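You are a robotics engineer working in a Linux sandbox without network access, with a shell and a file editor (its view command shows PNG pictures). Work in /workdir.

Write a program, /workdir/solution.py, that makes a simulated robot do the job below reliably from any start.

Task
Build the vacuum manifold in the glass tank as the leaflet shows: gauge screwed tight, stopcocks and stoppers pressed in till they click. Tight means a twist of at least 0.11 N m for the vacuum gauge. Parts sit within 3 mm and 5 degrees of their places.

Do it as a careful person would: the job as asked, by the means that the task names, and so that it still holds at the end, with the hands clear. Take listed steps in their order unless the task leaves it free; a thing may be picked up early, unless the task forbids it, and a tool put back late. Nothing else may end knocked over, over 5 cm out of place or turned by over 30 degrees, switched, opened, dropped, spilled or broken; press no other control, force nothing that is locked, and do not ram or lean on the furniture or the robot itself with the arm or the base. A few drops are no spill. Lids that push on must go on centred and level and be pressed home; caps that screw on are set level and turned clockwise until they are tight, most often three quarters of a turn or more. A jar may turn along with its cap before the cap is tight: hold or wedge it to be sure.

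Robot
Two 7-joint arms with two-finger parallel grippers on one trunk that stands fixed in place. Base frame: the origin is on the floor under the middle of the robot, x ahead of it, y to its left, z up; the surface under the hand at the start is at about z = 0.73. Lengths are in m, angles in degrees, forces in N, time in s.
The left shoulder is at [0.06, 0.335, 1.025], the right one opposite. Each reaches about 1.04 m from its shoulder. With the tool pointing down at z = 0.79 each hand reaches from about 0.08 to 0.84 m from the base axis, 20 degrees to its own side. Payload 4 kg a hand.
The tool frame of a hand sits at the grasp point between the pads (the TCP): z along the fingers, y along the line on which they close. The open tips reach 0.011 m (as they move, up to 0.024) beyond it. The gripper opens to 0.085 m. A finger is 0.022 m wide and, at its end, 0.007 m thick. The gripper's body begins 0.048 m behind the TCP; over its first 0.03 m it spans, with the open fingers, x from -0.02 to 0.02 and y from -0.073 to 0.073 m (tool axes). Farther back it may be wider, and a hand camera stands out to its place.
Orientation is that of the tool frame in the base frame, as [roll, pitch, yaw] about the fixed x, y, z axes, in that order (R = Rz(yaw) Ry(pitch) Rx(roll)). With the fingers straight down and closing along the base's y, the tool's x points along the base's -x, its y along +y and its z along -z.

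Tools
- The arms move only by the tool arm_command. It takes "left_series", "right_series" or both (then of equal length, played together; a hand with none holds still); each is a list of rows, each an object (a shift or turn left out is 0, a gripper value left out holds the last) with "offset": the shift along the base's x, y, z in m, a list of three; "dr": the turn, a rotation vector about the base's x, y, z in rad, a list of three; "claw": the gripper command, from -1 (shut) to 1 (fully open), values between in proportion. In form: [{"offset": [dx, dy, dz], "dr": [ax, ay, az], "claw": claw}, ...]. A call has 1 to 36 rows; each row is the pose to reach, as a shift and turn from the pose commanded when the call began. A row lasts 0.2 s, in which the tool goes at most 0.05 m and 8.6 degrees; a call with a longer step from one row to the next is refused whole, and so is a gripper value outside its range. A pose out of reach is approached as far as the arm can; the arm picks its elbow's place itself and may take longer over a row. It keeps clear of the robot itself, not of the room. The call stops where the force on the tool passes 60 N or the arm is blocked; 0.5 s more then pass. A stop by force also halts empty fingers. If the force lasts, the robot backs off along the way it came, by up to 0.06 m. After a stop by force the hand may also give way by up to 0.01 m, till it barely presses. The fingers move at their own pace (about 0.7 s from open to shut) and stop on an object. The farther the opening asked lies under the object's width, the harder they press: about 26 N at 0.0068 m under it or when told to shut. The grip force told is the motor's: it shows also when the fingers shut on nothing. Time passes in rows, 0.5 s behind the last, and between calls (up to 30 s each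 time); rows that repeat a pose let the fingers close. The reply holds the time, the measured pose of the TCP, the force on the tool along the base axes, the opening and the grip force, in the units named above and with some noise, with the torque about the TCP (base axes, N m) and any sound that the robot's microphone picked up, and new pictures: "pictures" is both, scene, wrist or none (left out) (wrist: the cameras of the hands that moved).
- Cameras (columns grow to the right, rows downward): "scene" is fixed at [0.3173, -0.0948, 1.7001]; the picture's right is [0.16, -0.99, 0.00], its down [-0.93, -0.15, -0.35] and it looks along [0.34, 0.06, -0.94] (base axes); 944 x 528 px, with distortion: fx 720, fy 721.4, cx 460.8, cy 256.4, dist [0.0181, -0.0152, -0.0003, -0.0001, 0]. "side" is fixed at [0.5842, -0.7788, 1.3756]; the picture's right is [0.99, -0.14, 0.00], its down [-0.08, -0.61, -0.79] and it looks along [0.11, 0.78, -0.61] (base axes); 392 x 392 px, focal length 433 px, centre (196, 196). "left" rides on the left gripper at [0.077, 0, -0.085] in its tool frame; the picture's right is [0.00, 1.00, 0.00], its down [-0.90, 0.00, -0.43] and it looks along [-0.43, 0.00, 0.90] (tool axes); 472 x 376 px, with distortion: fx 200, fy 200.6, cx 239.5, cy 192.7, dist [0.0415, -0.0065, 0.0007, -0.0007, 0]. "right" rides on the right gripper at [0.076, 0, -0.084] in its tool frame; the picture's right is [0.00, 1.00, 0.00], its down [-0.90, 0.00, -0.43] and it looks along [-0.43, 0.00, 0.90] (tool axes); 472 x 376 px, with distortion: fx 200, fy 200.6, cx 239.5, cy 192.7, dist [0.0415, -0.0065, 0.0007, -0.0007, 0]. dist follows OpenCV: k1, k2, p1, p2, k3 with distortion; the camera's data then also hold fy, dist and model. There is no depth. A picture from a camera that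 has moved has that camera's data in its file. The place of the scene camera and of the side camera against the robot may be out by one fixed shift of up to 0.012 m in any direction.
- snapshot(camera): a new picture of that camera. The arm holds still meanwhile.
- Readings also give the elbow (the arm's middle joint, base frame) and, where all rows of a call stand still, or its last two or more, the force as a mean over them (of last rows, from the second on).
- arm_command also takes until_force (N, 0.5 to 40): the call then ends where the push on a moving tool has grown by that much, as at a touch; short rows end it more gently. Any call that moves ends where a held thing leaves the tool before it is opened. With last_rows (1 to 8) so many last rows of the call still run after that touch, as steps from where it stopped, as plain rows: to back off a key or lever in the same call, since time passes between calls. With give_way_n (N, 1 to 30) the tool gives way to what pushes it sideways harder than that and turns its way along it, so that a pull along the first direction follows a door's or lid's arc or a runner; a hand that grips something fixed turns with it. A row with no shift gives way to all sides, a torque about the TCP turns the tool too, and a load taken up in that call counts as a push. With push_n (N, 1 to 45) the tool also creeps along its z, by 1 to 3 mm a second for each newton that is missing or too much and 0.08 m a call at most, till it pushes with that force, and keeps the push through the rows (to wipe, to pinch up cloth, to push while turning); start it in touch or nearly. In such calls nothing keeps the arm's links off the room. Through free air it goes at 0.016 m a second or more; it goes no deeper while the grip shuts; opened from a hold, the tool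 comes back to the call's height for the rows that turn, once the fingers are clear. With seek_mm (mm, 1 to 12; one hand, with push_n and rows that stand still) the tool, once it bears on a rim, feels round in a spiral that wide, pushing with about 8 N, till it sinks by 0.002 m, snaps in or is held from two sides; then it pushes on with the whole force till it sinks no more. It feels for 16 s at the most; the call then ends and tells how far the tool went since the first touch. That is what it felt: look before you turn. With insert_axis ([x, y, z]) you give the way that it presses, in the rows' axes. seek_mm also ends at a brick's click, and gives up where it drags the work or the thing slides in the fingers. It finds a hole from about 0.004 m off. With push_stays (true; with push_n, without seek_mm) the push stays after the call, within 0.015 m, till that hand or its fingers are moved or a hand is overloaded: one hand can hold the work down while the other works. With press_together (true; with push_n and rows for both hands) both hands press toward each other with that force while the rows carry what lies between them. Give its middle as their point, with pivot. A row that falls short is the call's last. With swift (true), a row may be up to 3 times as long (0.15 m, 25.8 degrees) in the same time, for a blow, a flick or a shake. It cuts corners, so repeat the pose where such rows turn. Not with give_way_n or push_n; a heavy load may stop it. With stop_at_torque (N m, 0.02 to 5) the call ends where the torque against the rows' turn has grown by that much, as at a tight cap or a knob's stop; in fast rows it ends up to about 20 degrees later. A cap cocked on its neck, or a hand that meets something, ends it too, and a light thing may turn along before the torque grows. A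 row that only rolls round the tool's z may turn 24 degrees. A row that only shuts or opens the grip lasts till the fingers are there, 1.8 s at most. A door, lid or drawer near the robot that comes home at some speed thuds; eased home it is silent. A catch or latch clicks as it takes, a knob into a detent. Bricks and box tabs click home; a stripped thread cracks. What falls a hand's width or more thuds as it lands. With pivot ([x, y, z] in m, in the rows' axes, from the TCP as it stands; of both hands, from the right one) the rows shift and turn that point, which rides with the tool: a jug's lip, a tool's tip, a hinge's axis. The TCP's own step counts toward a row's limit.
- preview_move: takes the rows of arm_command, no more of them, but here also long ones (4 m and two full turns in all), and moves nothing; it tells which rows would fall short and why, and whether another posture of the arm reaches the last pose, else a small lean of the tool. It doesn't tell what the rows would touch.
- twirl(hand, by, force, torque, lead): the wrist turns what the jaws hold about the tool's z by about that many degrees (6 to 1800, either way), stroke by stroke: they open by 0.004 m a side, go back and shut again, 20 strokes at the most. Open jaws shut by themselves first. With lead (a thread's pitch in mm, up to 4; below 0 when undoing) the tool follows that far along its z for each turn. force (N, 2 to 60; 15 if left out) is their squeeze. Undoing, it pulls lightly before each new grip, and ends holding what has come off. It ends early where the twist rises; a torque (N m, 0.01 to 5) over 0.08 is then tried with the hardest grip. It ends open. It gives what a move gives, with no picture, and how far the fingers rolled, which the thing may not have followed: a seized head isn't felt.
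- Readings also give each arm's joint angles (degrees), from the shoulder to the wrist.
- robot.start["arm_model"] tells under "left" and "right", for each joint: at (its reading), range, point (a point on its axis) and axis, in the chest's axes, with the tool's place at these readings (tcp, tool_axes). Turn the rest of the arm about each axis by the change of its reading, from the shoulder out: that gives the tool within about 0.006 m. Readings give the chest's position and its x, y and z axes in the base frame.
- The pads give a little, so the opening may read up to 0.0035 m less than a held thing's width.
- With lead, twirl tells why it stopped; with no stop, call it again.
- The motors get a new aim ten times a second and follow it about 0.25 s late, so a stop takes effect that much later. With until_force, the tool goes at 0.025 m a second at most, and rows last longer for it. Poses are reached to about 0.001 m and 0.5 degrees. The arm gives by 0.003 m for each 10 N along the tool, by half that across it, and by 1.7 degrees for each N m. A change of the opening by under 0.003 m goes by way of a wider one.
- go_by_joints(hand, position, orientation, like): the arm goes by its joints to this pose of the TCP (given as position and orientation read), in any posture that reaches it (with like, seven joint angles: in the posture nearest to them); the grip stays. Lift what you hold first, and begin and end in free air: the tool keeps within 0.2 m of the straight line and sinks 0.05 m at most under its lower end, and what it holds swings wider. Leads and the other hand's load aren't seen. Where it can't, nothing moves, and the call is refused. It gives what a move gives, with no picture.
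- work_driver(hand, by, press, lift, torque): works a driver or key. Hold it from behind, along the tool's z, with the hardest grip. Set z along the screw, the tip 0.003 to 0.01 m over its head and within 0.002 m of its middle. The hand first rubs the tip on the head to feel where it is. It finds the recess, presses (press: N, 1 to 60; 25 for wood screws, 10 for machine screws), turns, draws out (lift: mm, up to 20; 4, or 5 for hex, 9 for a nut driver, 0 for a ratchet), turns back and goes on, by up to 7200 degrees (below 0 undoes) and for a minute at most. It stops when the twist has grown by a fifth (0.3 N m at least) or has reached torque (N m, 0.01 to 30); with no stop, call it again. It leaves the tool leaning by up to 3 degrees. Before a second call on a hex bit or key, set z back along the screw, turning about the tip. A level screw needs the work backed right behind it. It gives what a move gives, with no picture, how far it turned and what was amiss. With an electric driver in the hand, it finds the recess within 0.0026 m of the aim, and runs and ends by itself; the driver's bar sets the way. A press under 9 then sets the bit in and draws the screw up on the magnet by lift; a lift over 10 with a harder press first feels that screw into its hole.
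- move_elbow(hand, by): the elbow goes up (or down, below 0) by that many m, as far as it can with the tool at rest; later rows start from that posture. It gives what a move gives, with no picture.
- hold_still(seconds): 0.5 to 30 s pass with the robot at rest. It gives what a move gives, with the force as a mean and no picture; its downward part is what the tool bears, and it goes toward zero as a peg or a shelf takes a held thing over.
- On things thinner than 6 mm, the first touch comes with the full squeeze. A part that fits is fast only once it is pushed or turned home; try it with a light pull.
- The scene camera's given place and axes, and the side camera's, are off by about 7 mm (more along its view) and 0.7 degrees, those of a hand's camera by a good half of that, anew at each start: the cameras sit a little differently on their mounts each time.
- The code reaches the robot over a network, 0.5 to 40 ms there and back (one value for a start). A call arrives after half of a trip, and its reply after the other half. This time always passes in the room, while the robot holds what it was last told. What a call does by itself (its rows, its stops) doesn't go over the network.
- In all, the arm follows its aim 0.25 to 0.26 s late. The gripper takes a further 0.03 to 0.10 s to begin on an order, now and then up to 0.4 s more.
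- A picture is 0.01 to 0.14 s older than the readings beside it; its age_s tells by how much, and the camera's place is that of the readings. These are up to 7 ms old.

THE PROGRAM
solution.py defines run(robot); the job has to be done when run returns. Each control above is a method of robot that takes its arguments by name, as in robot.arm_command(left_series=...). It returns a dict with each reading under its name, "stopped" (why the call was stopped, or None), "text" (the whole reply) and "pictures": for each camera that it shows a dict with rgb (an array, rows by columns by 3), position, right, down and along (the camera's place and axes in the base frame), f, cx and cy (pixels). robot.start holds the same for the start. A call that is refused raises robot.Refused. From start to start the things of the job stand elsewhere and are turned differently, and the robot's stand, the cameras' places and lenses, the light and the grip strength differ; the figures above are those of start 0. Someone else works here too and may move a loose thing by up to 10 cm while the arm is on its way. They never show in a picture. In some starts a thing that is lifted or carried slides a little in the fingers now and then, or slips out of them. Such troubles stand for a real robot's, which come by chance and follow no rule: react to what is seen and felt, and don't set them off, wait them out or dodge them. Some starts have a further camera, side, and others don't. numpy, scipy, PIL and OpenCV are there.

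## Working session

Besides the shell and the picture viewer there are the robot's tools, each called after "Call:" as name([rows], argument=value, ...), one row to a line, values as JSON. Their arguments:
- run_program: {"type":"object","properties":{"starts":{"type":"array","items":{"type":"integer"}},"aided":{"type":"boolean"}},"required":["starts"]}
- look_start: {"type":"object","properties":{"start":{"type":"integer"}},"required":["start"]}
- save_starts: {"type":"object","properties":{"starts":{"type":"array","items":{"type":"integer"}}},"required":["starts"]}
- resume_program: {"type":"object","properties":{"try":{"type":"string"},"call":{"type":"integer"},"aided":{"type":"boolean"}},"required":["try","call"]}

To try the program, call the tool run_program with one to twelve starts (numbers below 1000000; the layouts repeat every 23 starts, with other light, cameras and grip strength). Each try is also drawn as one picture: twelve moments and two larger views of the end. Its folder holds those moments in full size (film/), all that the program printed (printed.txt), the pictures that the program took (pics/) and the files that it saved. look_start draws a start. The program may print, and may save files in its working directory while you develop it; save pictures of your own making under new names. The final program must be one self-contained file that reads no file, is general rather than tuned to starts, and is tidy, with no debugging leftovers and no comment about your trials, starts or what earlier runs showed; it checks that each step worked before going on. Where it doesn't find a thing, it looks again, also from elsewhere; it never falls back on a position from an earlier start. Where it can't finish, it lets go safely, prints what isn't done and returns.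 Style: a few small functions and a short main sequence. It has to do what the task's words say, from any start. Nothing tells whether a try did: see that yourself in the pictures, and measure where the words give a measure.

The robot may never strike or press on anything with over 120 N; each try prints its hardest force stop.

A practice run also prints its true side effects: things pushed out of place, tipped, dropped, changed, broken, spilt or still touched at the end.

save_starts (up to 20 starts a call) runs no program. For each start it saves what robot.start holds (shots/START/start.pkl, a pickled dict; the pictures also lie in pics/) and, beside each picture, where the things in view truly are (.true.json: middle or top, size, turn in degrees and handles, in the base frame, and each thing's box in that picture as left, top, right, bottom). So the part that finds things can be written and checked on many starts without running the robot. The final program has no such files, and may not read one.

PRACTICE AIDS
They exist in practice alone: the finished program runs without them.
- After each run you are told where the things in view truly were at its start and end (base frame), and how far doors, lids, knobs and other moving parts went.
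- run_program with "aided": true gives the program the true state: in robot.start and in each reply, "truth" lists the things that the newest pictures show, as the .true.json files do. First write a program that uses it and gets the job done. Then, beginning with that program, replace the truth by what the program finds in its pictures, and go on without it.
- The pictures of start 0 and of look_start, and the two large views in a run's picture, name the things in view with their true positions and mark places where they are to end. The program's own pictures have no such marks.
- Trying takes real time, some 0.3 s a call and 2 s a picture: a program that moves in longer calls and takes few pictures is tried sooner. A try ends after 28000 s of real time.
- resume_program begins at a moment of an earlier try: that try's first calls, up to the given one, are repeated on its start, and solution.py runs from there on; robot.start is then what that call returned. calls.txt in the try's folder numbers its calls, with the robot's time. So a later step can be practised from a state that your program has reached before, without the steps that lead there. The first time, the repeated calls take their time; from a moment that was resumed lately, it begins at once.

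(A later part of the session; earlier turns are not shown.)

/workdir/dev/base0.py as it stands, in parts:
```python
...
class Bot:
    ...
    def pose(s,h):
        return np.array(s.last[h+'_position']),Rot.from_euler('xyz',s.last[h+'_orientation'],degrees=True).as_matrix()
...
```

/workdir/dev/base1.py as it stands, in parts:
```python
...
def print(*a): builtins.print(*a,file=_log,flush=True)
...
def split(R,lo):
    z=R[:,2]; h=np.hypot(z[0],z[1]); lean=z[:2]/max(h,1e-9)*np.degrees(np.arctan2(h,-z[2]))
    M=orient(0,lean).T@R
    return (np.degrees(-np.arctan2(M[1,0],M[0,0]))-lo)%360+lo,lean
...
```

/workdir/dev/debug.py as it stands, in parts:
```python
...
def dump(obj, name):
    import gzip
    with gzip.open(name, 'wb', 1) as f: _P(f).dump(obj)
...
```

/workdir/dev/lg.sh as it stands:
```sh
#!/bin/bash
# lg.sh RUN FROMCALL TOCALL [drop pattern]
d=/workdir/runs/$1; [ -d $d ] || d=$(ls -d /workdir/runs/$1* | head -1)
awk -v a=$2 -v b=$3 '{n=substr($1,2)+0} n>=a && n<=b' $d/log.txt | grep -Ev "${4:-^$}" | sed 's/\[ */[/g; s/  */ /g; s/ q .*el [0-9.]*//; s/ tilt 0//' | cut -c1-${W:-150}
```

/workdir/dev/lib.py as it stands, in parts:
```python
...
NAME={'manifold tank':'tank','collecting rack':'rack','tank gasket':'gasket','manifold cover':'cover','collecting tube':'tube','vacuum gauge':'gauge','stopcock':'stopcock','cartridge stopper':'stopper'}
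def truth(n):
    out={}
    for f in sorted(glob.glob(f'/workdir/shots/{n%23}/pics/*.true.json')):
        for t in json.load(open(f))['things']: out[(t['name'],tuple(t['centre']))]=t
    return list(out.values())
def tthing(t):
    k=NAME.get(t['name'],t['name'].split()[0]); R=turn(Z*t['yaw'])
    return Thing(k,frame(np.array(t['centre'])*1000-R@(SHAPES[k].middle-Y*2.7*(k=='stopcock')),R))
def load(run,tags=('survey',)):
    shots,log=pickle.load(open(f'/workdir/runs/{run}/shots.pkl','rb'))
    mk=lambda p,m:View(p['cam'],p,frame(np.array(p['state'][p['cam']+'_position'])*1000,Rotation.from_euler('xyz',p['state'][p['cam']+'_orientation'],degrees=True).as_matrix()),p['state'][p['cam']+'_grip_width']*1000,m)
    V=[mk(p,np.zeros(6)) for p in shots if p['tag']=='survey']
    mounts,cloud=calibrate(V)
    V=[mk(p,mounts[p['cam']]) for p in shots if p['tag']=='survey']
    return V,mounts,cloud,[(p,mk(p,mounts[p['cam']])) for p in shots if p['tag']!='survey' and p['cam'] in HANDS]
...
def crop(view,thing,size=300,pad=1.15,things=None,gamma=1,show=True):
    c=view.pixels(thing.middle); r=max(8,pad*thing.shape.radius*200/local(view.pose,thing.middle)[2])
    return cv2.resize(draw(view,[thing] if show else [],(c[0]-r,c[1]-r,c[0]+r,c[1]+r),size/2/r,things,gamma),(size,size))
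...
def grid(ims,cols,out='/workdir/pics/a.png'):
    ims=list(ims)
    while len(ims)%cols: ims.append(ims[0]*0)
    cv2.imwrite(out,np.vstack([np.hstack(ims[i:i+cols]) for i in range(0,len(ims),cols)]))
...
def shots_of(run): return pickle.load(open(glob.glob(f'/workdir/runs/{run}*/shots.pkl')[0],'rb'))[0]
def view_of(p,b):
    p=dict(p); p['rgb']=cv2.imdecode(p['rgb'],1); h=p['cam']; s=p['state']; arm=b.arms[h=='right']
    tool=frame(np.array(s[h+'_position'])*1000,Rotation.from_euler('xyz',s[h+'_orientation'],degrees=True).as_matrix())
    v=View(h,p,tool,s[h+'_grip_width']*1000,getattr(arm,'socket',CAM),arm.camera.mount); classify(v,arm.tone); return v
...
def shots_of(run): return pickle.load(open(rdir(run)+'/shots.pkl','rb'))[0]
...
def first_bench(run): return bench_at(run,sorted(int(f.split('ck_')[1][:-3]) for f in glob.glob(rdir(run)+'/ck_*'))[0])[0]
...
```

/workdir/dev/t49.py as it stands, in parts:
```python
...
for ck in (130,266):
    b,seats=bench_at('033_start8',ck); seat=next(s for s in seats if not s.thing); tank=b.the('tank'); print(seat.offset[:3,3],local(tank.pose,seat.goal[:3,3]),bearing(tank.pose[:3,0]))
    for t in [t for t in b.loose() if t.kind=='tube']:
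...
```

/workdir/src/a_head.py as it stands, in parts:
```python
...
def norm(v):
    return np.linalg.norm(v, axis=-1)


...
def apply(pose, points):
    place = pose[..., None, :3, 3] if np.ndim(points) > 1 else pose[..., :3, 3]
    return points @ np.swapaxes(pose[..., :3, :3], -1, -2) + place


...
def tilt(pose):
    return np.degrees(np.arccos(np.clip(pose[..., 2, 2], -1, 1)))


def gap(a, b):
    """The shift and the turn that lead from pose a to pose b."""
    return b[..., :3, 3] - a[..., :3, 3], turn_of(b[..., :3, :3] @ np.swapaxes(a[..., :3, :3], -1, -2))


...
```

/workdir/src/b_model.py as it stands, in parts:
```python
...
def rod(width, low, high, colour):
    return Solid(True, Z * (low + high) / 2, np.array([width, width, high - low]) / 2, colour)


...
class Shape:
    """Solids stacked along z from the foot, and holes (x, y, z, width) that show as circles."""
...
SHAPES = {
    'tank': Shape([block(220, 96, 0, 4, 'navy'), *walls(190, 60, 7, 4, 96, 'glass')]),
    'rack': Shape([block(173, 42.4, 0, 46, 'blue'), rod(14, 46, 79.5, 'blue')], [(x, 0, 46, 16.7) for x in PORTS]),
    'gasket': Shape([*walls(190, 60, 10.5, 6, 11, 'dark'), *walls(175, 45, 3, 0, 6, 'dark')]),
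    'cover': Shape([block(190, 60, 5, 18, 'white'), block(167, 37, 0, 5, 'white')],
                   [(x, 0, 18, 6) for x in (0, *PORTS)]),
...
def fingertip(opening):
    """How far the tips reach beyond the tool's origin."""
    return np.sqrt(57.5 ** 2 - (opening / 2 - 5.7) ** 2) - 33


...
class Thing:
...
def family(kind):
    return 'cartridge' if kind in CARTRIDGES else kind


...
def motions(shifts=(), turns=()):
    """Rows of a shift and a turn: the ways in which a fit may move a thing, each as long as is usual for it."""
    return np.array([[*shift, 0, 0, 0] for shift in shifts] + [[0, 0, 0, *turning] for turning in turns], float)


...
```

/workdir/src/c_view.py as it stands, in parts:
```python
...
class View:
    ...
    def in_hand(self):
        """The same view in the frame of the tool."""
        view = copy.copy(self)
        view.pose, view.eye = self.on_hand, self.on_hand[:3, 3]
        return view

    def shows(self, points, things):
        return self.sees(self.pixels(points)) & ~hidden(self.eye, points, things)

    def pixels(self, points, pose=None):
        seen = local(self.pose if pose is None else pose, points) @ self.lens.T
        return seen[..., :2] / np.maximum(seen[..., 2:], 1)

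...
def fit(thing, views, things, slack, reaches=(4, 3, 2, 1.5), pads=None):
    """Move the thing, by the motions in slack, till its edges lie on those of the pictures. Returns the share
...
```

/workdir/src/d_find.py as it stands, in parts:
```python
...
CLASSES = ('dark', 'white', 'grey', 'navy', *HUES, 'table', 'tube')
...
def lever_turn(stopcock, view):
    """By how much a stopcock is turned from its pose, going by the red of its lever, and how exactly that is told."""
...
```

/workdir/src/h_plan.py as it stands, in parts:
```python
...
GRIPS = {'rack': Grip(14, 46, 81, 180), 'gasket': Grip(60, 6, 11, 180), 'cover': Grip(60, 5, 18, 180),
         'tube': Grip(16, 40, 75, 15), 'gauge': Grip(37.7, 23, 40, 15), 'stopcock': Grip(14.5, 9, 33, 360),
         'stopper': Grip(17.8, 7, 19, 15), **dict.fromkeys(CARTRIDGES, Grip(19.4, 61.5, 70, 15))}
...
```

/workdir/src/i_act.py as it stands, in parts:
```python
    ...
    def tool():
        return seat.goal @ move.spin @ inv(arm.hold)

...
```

```bash
cd /workdir; grep -h -B1 "hold stopper" runs/033_start{3,8,9,12}/log.txt | sed 's/\[ */[/g; s/  */ /g' | cut -c1-170 | grep -v '^--' | paste - - | cut -c1-200; cat dev/t48.py
```

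```text
[653 990] snap 117 left	[653 990] hold stopper 0.42 slid 0.67 1.7 TAKEN change [-1.4 0. 0.4] [-0. -5.1 -0. ] was T[-0.5 0.2 0.5] tilt 0 is T[-0. -0. 0.9] tilt 0
[674 1015] snap 121 left	[674 1015] hold stopper 0.58 change [-0.1 -0. -0. ] [-0. 0. -0.] was T? is T?
[695 1040] snap 125 left	[695 1040] hold stopper 0.61 change [0. 0. 0.] [0. -0.1 -0. ] was T? is T?
[726 1077] snap 132 right	[726 1077] hold stopper 0.38 slid 0.7 1.7 TAKEN change [-1.5 -0. -0.5] [0. -5.2 0. ] was T? is T?
[77 146] snap 23 right	[77 146] hold stopper 0.4 slid 0.63 4.5 TAKEN change [-3.3 -0. -1.9] [0. -16.8 0. ] was T? is T?
[79 151] snap 24 right	[79 151] hold stopper 0.68 change [0.1 -0. 0. ] [0. 0. 0.] was T? is T?
[594 885] snap 110 right	[594 885] hold stopper 0.39 slid 0.6 3.1 TAKEN change [-2.7 0. 0.4] [-0. -10.1 0. ] was T? is T?
[637 935] snap 119 right	[637 935] hold stopper 0.68 change [0. 0. 0.1] [-0. -0.1 0. ] was T[-0.3 -0.1 -0.4] tilt 0 is T[-0.3 -0.1 -0.4] tilt 0
[656 958] snap 123 right	[656 958] hold stopper 0.72 change [-0.1 0. -0. ] [0. -0.1 0. ] was T? is T?
[679 988] snap 127 right	[679 988] hold stopper 0.33 slid 0.54 2.4 TAKEN change [-2.1 -0. 0.2] [-0. -10.1 0. ] was T? is T?
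[681 996] snap 128 right	[681 996] hold stopper 0.57 change [-0. -0. 0.] [-0. -0.1 0. ] was T? is T?
[703 1029] snap 132 left	[703 1029] hold stopper 0.34 slid 0.66 1.7 TAKEN change [-0.4 -0. -1.7] [-0. -0.1 -0. ] was T? is T?
[552 895] snap 99 right	[552 895] hold stopper 0.23 slid 0.61 3.8 TAKEN change [-2.8 0. 1.4] [0. -10.2 -0. ] was T? is T?
[599 954] snap 108 right	[599 954] hold stopper 0.31 slid 0.62 3.2 TAKEN change [-2.5 0. 0.8] [-0. -10.1 0. ] was T[0.1 0.8 -0.1] tilt 1 is T[0. -0.1 0.8] tilt 1
[646 1020] snap 118 left	[646 1020] hold stopper 0.29 slid 0.57 5.3 TAKEN change [-4.4 -0. 0.9] [-0. -17.1 0. ] was T? is T?
[687 1060] snap 119 left	[687 1060] hold stopper 0.69 change [-0. -0. -0.] [0. 0. -0.] was T? is T?
[766 1146] snap 133 right	[766 1146] hold stopper 0.58 change [0.2 0. 0.1] [-0. 0. 0.] was T? is T?
[770 1150] snap 134 right	[770 1150] hold stopper 0.43 slid 0.71 1.7 TAKEN change [-1.5 -0. 0.2] [-0. -5.1 0. ] was T? is T?
[774 1154] snap 135 right	[774 1154] hold stopper 0.62 change [0.1 0. 0. ] [-0. 0.1 0. ] was T? is T?
[778 1158] snap 136 right	[778 1158] hold stopper 0.65 change [0.1 -0. 0. ] [-0. -0. -0.] was T? is T?
[782 1165] snap 137 right	[782 1165] hold stopper 0.73 change [0.1 -0. 0. ] [0. 0. -0.] was T? is T?
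[784 1168] snap 138 right	[784 1168] hold stopper 0.58 change [-0.1 0. -0. ] [-0. -0.1 0. ] was T? is T?
[815 1210] snap 145 right	[815 1210] hold stopper 0.6 change [0.1 -0. 0.1] [-0. 0. -0.] was T? is T?
[819 1214] snap 146 right	[819 1214] hold stopper 0.51 change [0.1 -0. 0. ] [0. 0. -0.] was T? is T?
[823 1218] snap 147 right	[823 1218] hold stopper 0.56 change [0. -0. 0.] [0. -0. 0.] was T? is T?
[826 1221] snap 148 right	[826 1221] hold stopper 0.59 change [0. -0. 0.] [-0. -0. 0.] was T? is T?
[830 1227] snap 149 right	[830 1227] hold stopper 0.54 change [0. -0. 0.] [0. 0. 0.] was T? is T?
[832 1231] snap 150 right	[832 1231] hold stopper 0.52 change [-0. -0. 0.] [0. -0. 0.] was T? is T?
[864 1274] snap 157 right	[864 1274] hold stopper 0.5 slid 0.72 1.7 TAKEN change [-1.6 0. -0.3] [0. -5.1 -0. ] was T? is T?
[868 1278] snap 158 right	[868 1278] hold stopper 0.68 change [0.2 0. 0.1] [-0. -0. -0.] was T? is T?
[871 1281] snap 159 right	[871 1281] hold stopper 0.68 change [0.1 -0. 0.1] [0. -0. -0.] was T? is T?
[874 1284] snap 160 right	[874 1284] hold stopper 0.64 change [0.1 -0. 0.1] [0. -0. -0.] was T? is T?
[878 1291] snap 161 right	[878 1291] hold stopper 0.6 change [0.1 -0. 0.1] [0. -0. -0.] was T? is T?
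[880 1294] snap 162 right	[880 1294] hold stopper 0.55 change [-0. -0. 0.] [0. -0.1 0. ] was T? is T?
[911 1337] snap 169 right	[911 1337] hold stopper 0.52 change [0.1 0. 0.1] [-0. -0. -0.] was T? is T?
[915 1341] snap 170 right	[915 1341] hold stopper 0.55 change [0. -0. 0.] [-0. -0. -0.] was T? is T?
[919 1345] snap 171 right	[919 1345] hold stopper 0.43 slid 0.75 1.6 TAKEN change [-1.5 -0. -0.2] [0. -5.1 -0. ] was T? is T?
[922 1349] snap 172 right	[922 1349] hold stopper 0.71 change [-0.1 0. -0. ] [-0. -0. 0.] was T? is T?
[925 1354] snap 173 right	[925 1354] hold stopper 0.56 change [0. 0. 0.] [0. -0. 0.] was T? is T?
[927 1358] snap 174 right	[927 1358] hold stopper 0.77 change [-0.1 0. -0. ] [0. -0.2 0. ] was T? is T?
[961 1403] snap 181 right	[961 1403] hold stopper 0.59 change [-0.2 -0. -0.1] [0. -0.1 0. ] was T? is T?
[965 1407] snap 182 right	[965 1407] hold stopper 0.55 change [-0.2 -0. -0.1] [-0. -0.2 -0. ] was T? is T?
[969 1411] snap 183 right	[969 1411] hold stopper 0.57 change [-0.1 -0. -0.1] [-0. -0.1 -0. ] was T? is T?
[972 1414] snap 184 right	[972 1414] hold stopper 0.54 change [-0.1 -0. -0. ] [-0. -0.1 0. ] was T? is T?
[976 1420] snap 185 right	[976 1420] hold stopper 0.53 change [0.1 0. 0. ] [0. 0.1 -0. ] was T? is T?
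[978 1424] snap 186 right	[978 1424] hold stopper 0.44 slid 0.74 2.0 TAKEN change [-1.9 0. -0.2] [0. -5.1 0. ] was T? is T?
from t46 import *
for run in sys.argv[1:]:
    run,_,src=run.partition(':'); b,S,V,first=recal(src or run); S=shots_of(run)
    for i,v,t,op in loads(run,b,S):
        hold=inv(v.tool)@t.pose; hold=shifted(hold,-Y*apply(hold,Z*GRIPS[t.kind].high)[1]); held=Thing(t.kind,hold); views=[v.in_hand()]
        pads,up,long=Z*(fingertip(op)-6),v.tool[2,:3],not held.shape.small
        tight,loose=(motions([X*(0.3+long),Y*0.15,up*s],[Y,hold[:3,2]*0.2*long]) for s in (0.3,1.5))
        kept=best_fit(held,[(hold,tight)],views,[],pads); far=[]
        for drop,tip,side in lattice((-8,-4,0,4,8,12),(0,-5,5,-10,10,-17,17,-25,25),(0,3,-3)):
            o=Thing(t.kind,shifted(turned(hold,Y*tip,pads),X*side-up*drop)); o.score=fit(o,views,[],loose,pads=pads); d=norm(o.skin-kept.skin).max()
            if d>3: far.append((o.score,d,gap(kept.pose,o.pose)))
        f=max(far,key=lambda x:x[0]); wr=[]
        for w in (shifted(hold,up*3),shifted(hold,up*6),shifted(hold,X*2.5),turned(hold,Y*6,pads)):
            o=best_fit(held,[(w,tight)],views,[],pads); wr.append(f'{o.score:.2f}/{norm(o.skin-kept.skin).max():.1f}')
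        print(run[-3:],i,t.kind,f'{kept.score:.2f}','foot',gap(hold,kept.pose)[0][[0,2]].round(1),gap(hold,kept.pose)[1][1].round(1),f'rival {f[0]:.2f} d{f[1]:.0f}',f[2][0][[0,2]].round(0),f[2][1][1].round(0),'wrong',*wr)
```

```bash
cd /workdir/dev; python3 - <<'E'
from lib import *
ims=[]
for run,idx in (('033_start3',(117,121,132)),('033_start9',(110,119,127)),('033_start12',(99,108,118)),('033_start8',(23,))):
    S=shots_of(run); b=first_bench(run)
    for i in idx:
        p=S[i]; v=view_of(p,b).in_hand(); k,h=p['held'][0]; t=Thing(k,h)
        a=crop(v,t,240,1.6,gamma=0.55,show=False); c=crop(v,t,240,1.6,gamma=0.55); cv2.putText(a,f'{run[-2:]} {i}',(3,15),0,0.5,(0,0,255),1); ims+= [a,c]
grid(ims,6)
E
```

```text
(no output)
```

View /workdir/pics/a.png

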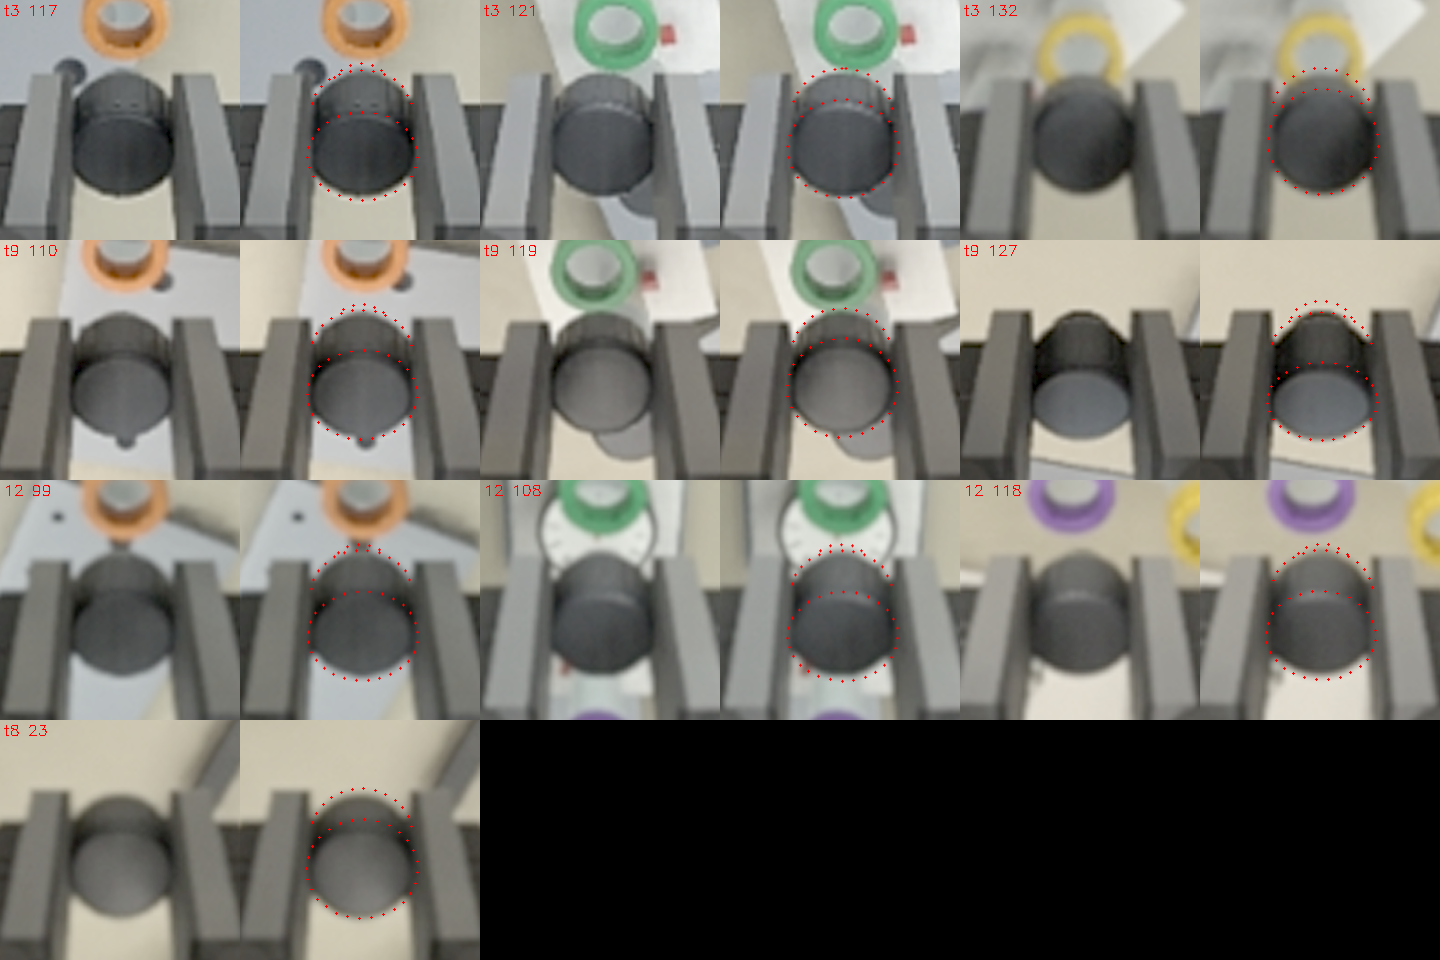

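```bash
cd /workdir/dev; python3 - <<'E'
from lib import *
print([ (t['name'],t['size']) for t in truth(3) if 'stop' in t['name'] or 'gauge' in t['name'] or 'orange' in t['name']][:9])
ims=[]
for run,idx in (('033_start3',(117,121)),('033_start9',(110,127,128,132))):
    S=shots_of(run); b=first_bench(run)
    for i in idx:
        p=S[i]; v=view_of(p,b).in_hand(); k,h=p['held'][0]; t=Thing(k,h)
        a=crop(v,t,460,1.15,gamma=0.55,show=False); cv2.putText(a,f'{run[-2:]} {i} {180-tilt(h):.0f}',(3,15),0,0.5,(0,0,255),1); ims+= [a]; print(p['state'][p['cam']+'_grip_width'])
grid(ims,3)
E
```

```text
[('orange cartridge', [0.02, 0.02, 0.07]), ('vacuum gauge', [0.038, 0.038, 0.04]), ('stopcock', [0.015, 0.02, 0.033]), ('cartridge stopper', [0.018, 0.018, 0.019]), ('stopcock', [0.015, 0.02, 0.033])]
0.0176
0.018
0.0175
0.0179
0.0179
0.0174
```

View /workdir/pics/a.png

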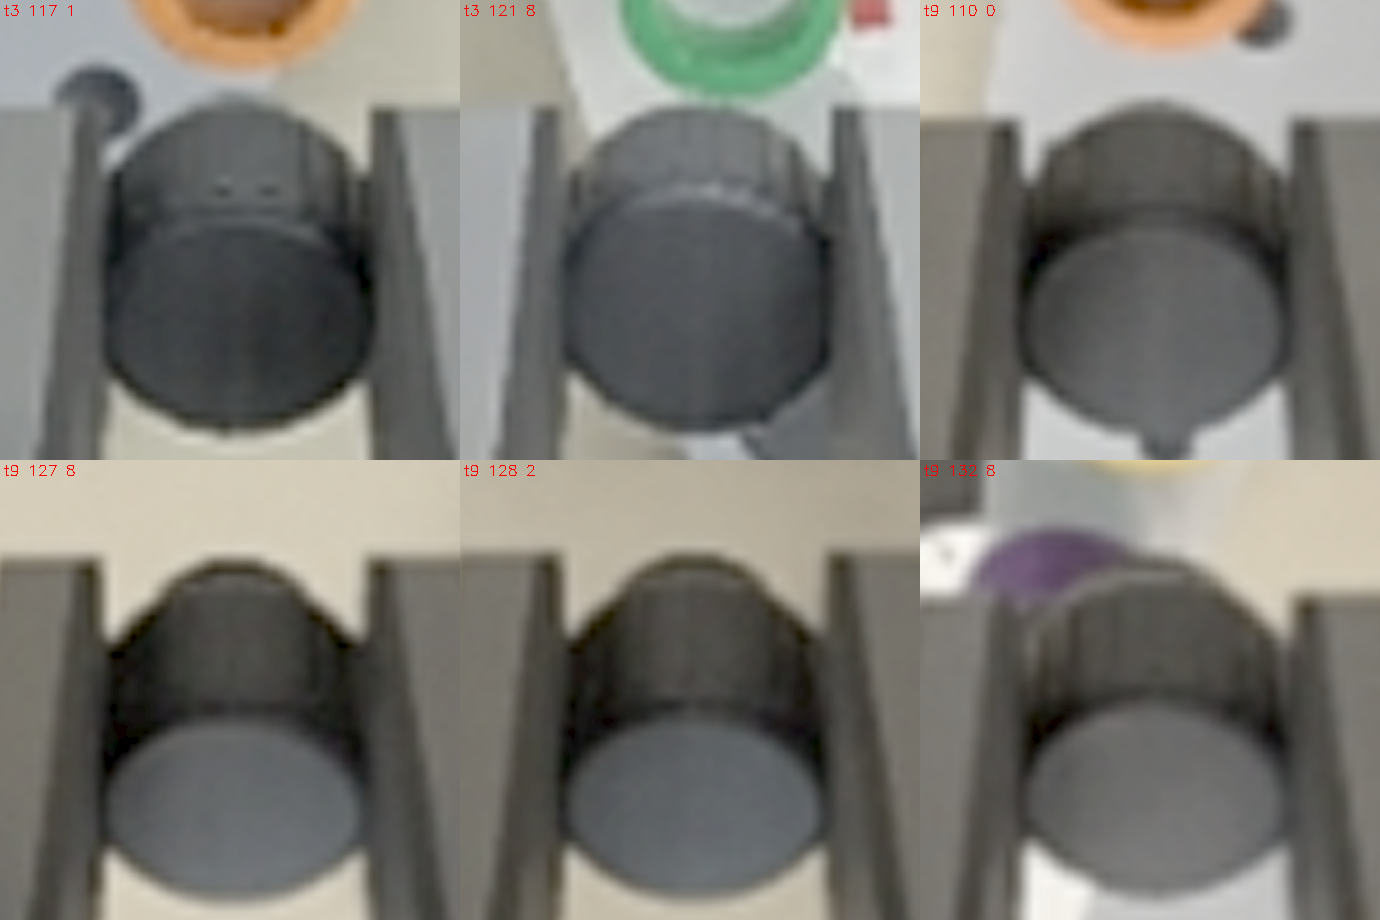

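```bash
cd /workdir/dev; cat > t50.py <<'E'
from lib import *
import re
def held_shots(kind,runs):
    out=[]
    for run in runs:
        S=shots_of(run); b=first_bench(run); last=None
        for i,p in enumerate(S):
            if p.get('held') and family(p['held'][0][0])==kind:
                if last!=i-1 and p['state'][p['cam']+'_grip_width']*1000<GRIPS[p['held'][0][0]].width+2: out.append((run[-2:],i,view_of(p,b),*p['held'][0],p['state'][p['cam']+'_grip_width']*1000))
                last=i
    return out
def score(shape,D,show=False):
    r=[]
    for run,i,v,k,h,op in D:
        t=Thing(k,h,shape); pads,up=Z*(fingertip(op)-6),v.tool[2,:3]
        s=fit(t,[v.in_hand()],[],motions([X*.3,Y*.15,up*.3],[Y]),pads=pads); r.append((s,*gap(h,t.pose)[0],gap(h,t.pose)[1][1]))
        if show: print(run,i,round(180-tilt(h)),np.array(r[-1]))
    return np.array(r)
def descend(make,p,D,steps=(0.6,0.3,0.15)):
    f=lambda p:(lambda r:r[:,0].mean()-0.3*norm(r[:,1:4].mean(0)))(score(make(*p),D))
    p=np.array(p,float); best=f(p); print(p,best)
    for st in steps:
        for _ in range(2):
            for j in range(len(p)):
                for s in (st,-st):
                    q=p.copy(); q[j]+=s; v=f(q)
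                    if v>best: p,best=q,v; break
        print(p,best,flush=True)
    return p
RUNS=['033_start%d'%n for n in (1,3,8,9,12,16)]
if __name__=='__main__':
    D=held_shots('stopper',RUNS); print(len(D))
    print(score(SHAPES['stopper'],D).mean(0))
    mk=lambda d0,z0,z1,z2,d:Shape([rod(d0,z0,z1,'dark'),rod(d,z1,z2,'dark')])
    p=descend(mk,(11,0.5,8,18.5,17.4),D); score(mk(*p),D,True)
E
time python3 t50.py
```

```text
19
[ 0.49 -0.02  0.    0.01 -0.05]
[11.   0.5  8.  18.5 17.4] 0.6946044339221068
[ 9.8  1.1  8.6 18.5 17.4] 0.7600296420425142
[10.4  1.7  8.3 18.5 17.7] 0.7824094126052575
[10.4  1.7  8.3 18.5 17.7] 0.7824094126052575
t3 117 1 [0.73 0.11 0.02 0.06 0.07]
t3 121 8 [ 0.78 -0.12  0.01 -0.06 -0.05]
t3 125 8 [ 0.82  0.03  0.01  0.01 -0.02]
t3 132 16 [ 0.77 -0.28 -0.   -0.11 -0.2 ]
t8 23 8 [ 0.73 -0.17 -0.02 -0.11  0.02]
t9 110 0 [ 0.75  0.04 -0.01  0.    0.07]
t9 119 8 [ 0.87  0.05  0.01  0.03 -0.06]
t9 123 16 [ 0.91 -0.15 -0.   -0.07 -0.07]
t9 127 8 [ 0.64 -0.12 -0.   -0.12  0.03]
t9 132 8 [ 0.66 -0.03  0.01 -0.03 -0.  ]
12 99 0 [0.77 0.19 0.01 0.12 0.09]
12 108 0 [0.86 0.21 0.   0.14 0.15]
12 118 0 [ 0.78  0.12 -0.01  0.09  0.12]
12 133 8 [ 0.6   0.16  0.01  0.12 -0.02]
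12 145 8 [ 0.89 -0.11 -0.   -0.03 -0.14]
12 157 8 [ 0.88 -0.23 -0.01 -0.1  -0.22]
12 169 8 [ 0.92 -0.03 -0.01  0.01 -0.1 ]
12 181 8 [ 0.82 -0.36 -0.   -0.17 -0.36]
16 23 16 [ 0.91 -0.01  0.   -0.02  0.02]
real	0m6.458s
user	0m6.449s
sys	0m0.378s
```

```bash
cd /workdir/dev; python3 - <<'E'
from t50 import *
D=held_shots('stopcock',RUNS); print(len(D)); score(SHAPES['stopcock'],D,True)
ims=[]
for run,i,v,k,h,op in D[:15]:
    t=Thing(k,h); a=crop(v.in_hand(),t,280,1.1,gamma=1.3,show=True); cv2.putText(a,f'{run} {i} {180-tilt(h):.0f}',(3,15),0,0.5,(0,0,255),1); ims+= [a]
grid(ims,5)
E
```

```text
18
t1 22 16 [ 0.24 -0.05 -0.04 -0.05  0.03]
t3 60 0 [ 0.22  0.1   0.01  0.12 -0.15]
t3 70 8 [ 0.5   0.    0.05  0.04 -0.13]
t3 75 0 [0.76 0.09 0.   0.04 0.07]
t3 81 16 [ 0.78 -0.26  0.   -0.1  -0.23]
t3 86 8 [ 0.62  0.12 -0.    0.08  0.04]
t3 90 35 [ 0.66 -0.11 -0.    0.02  0.11]
t3 95 35 [ 0.43 -0.17 -0.01 -0.06 -0.1 ]
t9 62 0 [ 0.32 -0.15  0.01 -0.09 -0.04]
t9 66 0 [ 0.69 -0.4   0.01 -0.19 -0.26]
t9 76 0 [ 0.93  0.03  0.01 -0.04  0.15]
t9 82 16 [ 0.57 -0.26  0.   -0.1  -0.19]
12 23 8 [ 0.35  0.1   0.02  0.1  -0.03]
12 59 0 [ 0.78 -0.1  -0.09 -0.02 -0.09]
12 63 0 [ 0.62 -0.32  0.01 -0.15 -0.23]
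12 69 8 [ 0.59  0.12 -0.01  0.07  0.03]
12 73 8 [ 0.39 -0.06  0.   -0.02 -0.  ]
12 78 8 [ 0.95  0.06 -0.02  0.03  0.07]
```

View /workdir/pics/a.png

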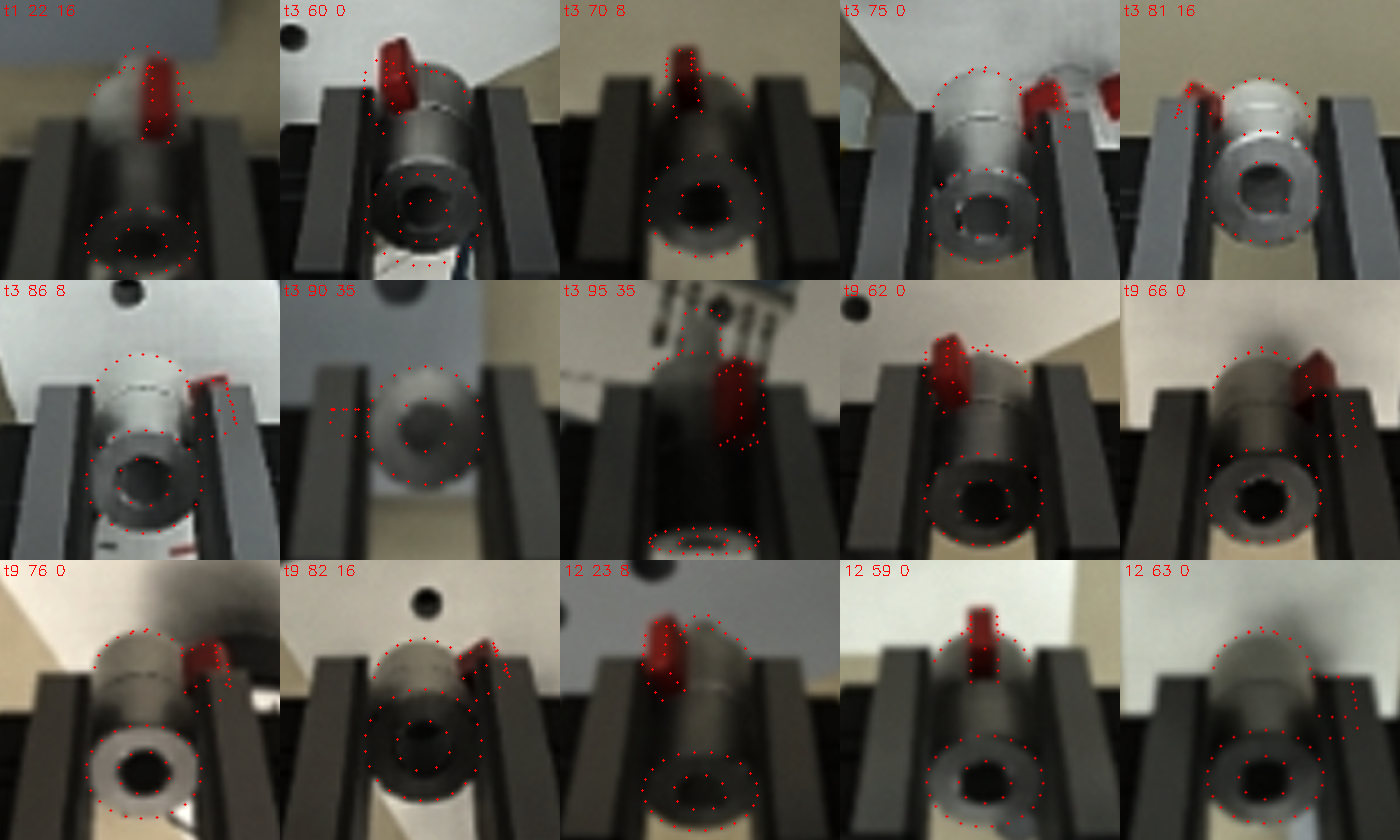

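```bash
cd /workdir; W=150 bash dev/lg.sh 033_start9 342 370 'preview|CHECK'; cd dev; python3 - <<'E'
from t50 import *
for run,i in (('033_start9',66),('033_start3',60),('033_start3',95),('033_start1',22)):
    S=shots_of(run); b=first_bench(run); p=S[i]; v=view_of(p,b).in_hand(); t=Thing(*p['held'][0])
    print(lever_turn(t,v), t.pose[:3].round(2).tolist())
    m=v.pixels(apply(t.pose,Z*17)).astype(int); print((v.classes[m[1]-25:m[1]+25,m[0]-25:m[0]+25,CLASSES.index('red')]/255).sum())
E
```

```text
[342 552] MOVE stopcock [462. -157.2 746.5] 0 right 4.1 lean 0 open 36.5 36.5 to seat
[343 556] r arm 7 p [462.5 -157.2 851.8] w 36.7 F [-0.2, 0.2, 0.2] Mz 0.01
[344 556] snap 64 right
[344 556] seen * stopcock 0.94 was 0.82 [0. -0.3 0. ] -0.5 T[0.1 0.1 -0.5] dyaw 1.9
[345 558] r arm 4 p [461.9 -157.5 801.1] w 36.7 F [0.3, -0.2, 1.3] Mz 0.03
[346 558] snap 65 right
[346 558] seen * stopcock 0.92 was 0.82 [0. -0.1 0. ] -1.4 T[0.1 0.2 -0.5] dyaw 3.3
[347 559] r arm 3 p [461.3 -157.4 788.5] w 36.6 F [0.4, 0.2, -0.7] Mz -0.01
[348 561] r arm 4 until_force=4 p [460.9 -157.3 777.4] w 36.6 F [0.8, 0.3, 0.4] Mz -0.01
[349 562] r arm 2 p [462.5 -158.1 777.9] w 36.9 F [0.2, -0.5, -0.4] Mz 0.0
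[350 562] r arm 2 p [462.3 -157.7 776.3] w 36.2 F [0.4, 0.1, 0.0] Mz 0.0
[351 564] r arm 1 p [462.2 -157.6 776.4] w 14.5 F [0.1, -1.0, 0.7] Mz 0.0
[352 565] r arm 3 p [461.8 -156.8 796.3] w 14.5 F [0.5, -1.0, 0.3] Mz 0.0
[353 569] r arm 19 p [646. -10.8 934. ] w 14.5 F [-0.6, 0.3, 0.2] Mz 0.01
[354 569] snap 66 right
[354 569] hold stopcock 0.69 change [-0.4 0. -0.2] [-0. -0.3 0. ] was T[-0.5 0.9 -0.1] tilt 1 dyaw 42.7 is T[-0.4 1.2 -0.3] tilt 1 dyaw 42.7
[354 569] seen * cover 0.98 was 0.82 [0.2 -0.2 0. ] 0.0 T[-0.2 0.4 0. ] dyaw -0.5
[355 572] r arm 4 until_force=7 p [647.8 -10.9 895.6] w 14.5 F [-1.1, 0.6, -0.8] Mz 0.0
[355 572] aim stopcock [647.1 -10.9 835. ] 1
[356 572] r arm 2 until_force=7 p [648. -9.8 892.5] w 14.5 F [-0.9, -0.6, 0.1] Mz 0.01
[357 573] r arm 2 p [646.5 -11.3 893.5] w 14.5 F [-0.1, 0.0, 0.6] Mz -0.03
[358 574] r arm 2 p [647.3 -10. 892.9] w 14.5 F [0.2, -0.1, -0.6] Mz -0.03
[359 575] r arm 2 p [647.9 -10.8 893.8] w 14.5 F [-1.3, 1.1, -0.1] Mz -0.02
[360 577] r arm 9 until_force=2.5 p [647.3 -11.2 890.5] w 14.5 F [-0.2, -0.3, -0.1] Mz 0.0 stopped in row 6 (right hand): the force on the tool change
[360 577] dab 0 [-0.7 -0.5 0.3] [-0.1 -0.2 -0.1]
[361 578] r arm 2 p [647.4 -10. 892.4] w 14.5 F [0.4, 0.5, -0.1] Mz -0.03
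[362 579] r arm 2 p [647.2 -10.4 892.8] w 14.5 F [0.2, -0.2, -0.5] Mz 0.0
[363 580] r arm 2 p [647.4 -10.4 893.1] w 14.5 F [-0.3, -0.4, -0.8] Mz -0.01
[364 582] r arm 8 until_force=2.5 p [646.9 -10.1 885.1] w 14.5 F [0.5, 0.0, -0.2] Mz 0.02
[364 582] dab 1 [0.2 0.3 -5.1] [-0.1 -0.2 -0.1]
[365 583] r arm 6 until_force=2.5 p [647.2 -10. 882.8] w 14.5 F [0.0, 0.8, -0.1] Mz -0.01 stopped in row 5 (right hand): the force on the tool changed
[366 585] r arm 6 push_n=4 give_way_n=1 p [647.4 -9.6 881.7] w 14.5 F [-0.9, 0.6, 3.0] Mz 0.01 heard: snap
[366 585] left 0.5 off [0.2 0.9] 2
[367 586] r arm 1 p [647.6 -10.2 878.6] w 36.9 F [0.3, 0.1, 0.3] Mz 0.01
[368 588] r arm 5 p [646.5 -10.5 923.2] w 36.9 F [0.0, -0.1, -0.9] Mz 0.03
[369 588] snap 67 right
[369 588] placed stopcock 0.71 True [-0. 0.1 0. ] [0. 0. 44.7] T[0.5 -0.3 0.5] dyaw -1.2
[370 590] r arm 7 p [648.4 -10.7 912. ] w 36.9 F [0.3, -0.2, 0.5] Mz 0.01
(0, inf) [[1.0, 0.0, 0.0, -0.16], [0.0, -1.0, 0.0, -0.0], [0.0, -0.0, -1.0, 46.4]]
92.11764705882352
(0, inf) [[-0.5, -0.86, -0.0, 0.12], [-0.86, 0.5, -0.0, 0.0], [0.0, 0.0, -1.0, 40.4]]
116.98039215686276
(np.float64(7.862281248132366), np.float64(2.850347343335787)) [[0.41, -0.71, -0.57, 10.29], [-0.87, -0.5, -0.0, 0.0], [-0.29, 0.5, -0.82, 40.04]]
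176.42745098039217
(np.float64(1.4929707662541745), np.float64(1.0585736703538426)) [[0.24, -0.93, -0.27, 7.23], [-0.97, -0.25, -0.0, 0.0], [-0.07, 0.26, -0.96, 43.37]]
132.88235294117646
```

```bash
cd /workdir/dev; ls ../runs | grep -E '^0(2[2-9]|3)' | tr '\n' ' '; cat > t51.py <<'E'
from lib import *
out=[]
for run in ['033_start%d'%n for n in (1,3,8,9,12,16)]+['032_start%d'%n for n in (1,3,9,12)]:
    try: S=shots_of(run); b=first_bench(run)
    except Exception as e: print(run,e); continue
    if not hasattr(b.arms[0],'socket'): print(run,'old'); continue
    n=0
    for i,p in enumerate(S):
        if i<12: continue
        T=p['state'].get('truth') or []; v=None
        for t in T:
            if t['name']=='stopcock' and t['tilt']==0 and norm(np.array(t['centre'])-p['position'])<0.2:
                v=v or view_of(p,b); th=tthing(t)
                if p.get('held') and p['held'][0][0]=='stopcock' and norm(th.middle-v.tool[:3,3])<50: continue
                others=[tthing(o) for o in T if o is not t and o['tilt']<3 and NAME.get(o['name'],o['name'].split()[0]) in SHAPES]
                if p.get('held'): others.append(Thing(p['held'][0][0],v.tool@p['held'][0][1]))
                if v.shows(apply(th.pose,th.shape.edges[::3,0]),others).mean()>0.4:
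                    c=np.int_(v.pixels(th.middle)); w=copy.copy(v); w.rgb=v.rgb
                    out.append((run[-2:],i,v,th.pose,[(o.kind,o.pose) for o in others if norm(o.middle-th.middle)<120])); n+=1
    print(run,n)
for o in out: o[2].classes=o[2].classes[...,[CLASSES.index('red')]] if o[2].classes.shape[2]>1 else o[2].classes
pickle.dump([(r,i,v.__dict__,p,o) for r,i,v,p,o in out],open('/tmp/cocks.pkl','wb'))
E
time python3 t51.py; ls -la /tmp/cocks.pkl
```

```text
022_start6 023_start6 024_start6 025_start6 026_start6 027_start6 028_start6 029_start6 030_start6 031_start6 032_start1 032_start12 032_start16 032_start3 032_start8 032_start9 033_start1 033_start12 033_start16 033_start3 033_start8 033_start9 033_start1 5
033_start3 20
033_start8 0
033_start9 20
033_start12 18
033_start16 16
032_start1 old
032_start3 old
032_start9 old
032_start12 list index out of range
-rw-r--r-- 1 agent agent 232458114 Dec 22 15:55 /tmp/cocks.pkl
real	0m7.207s
user	0m7.246s
sys	0m0.913s
```

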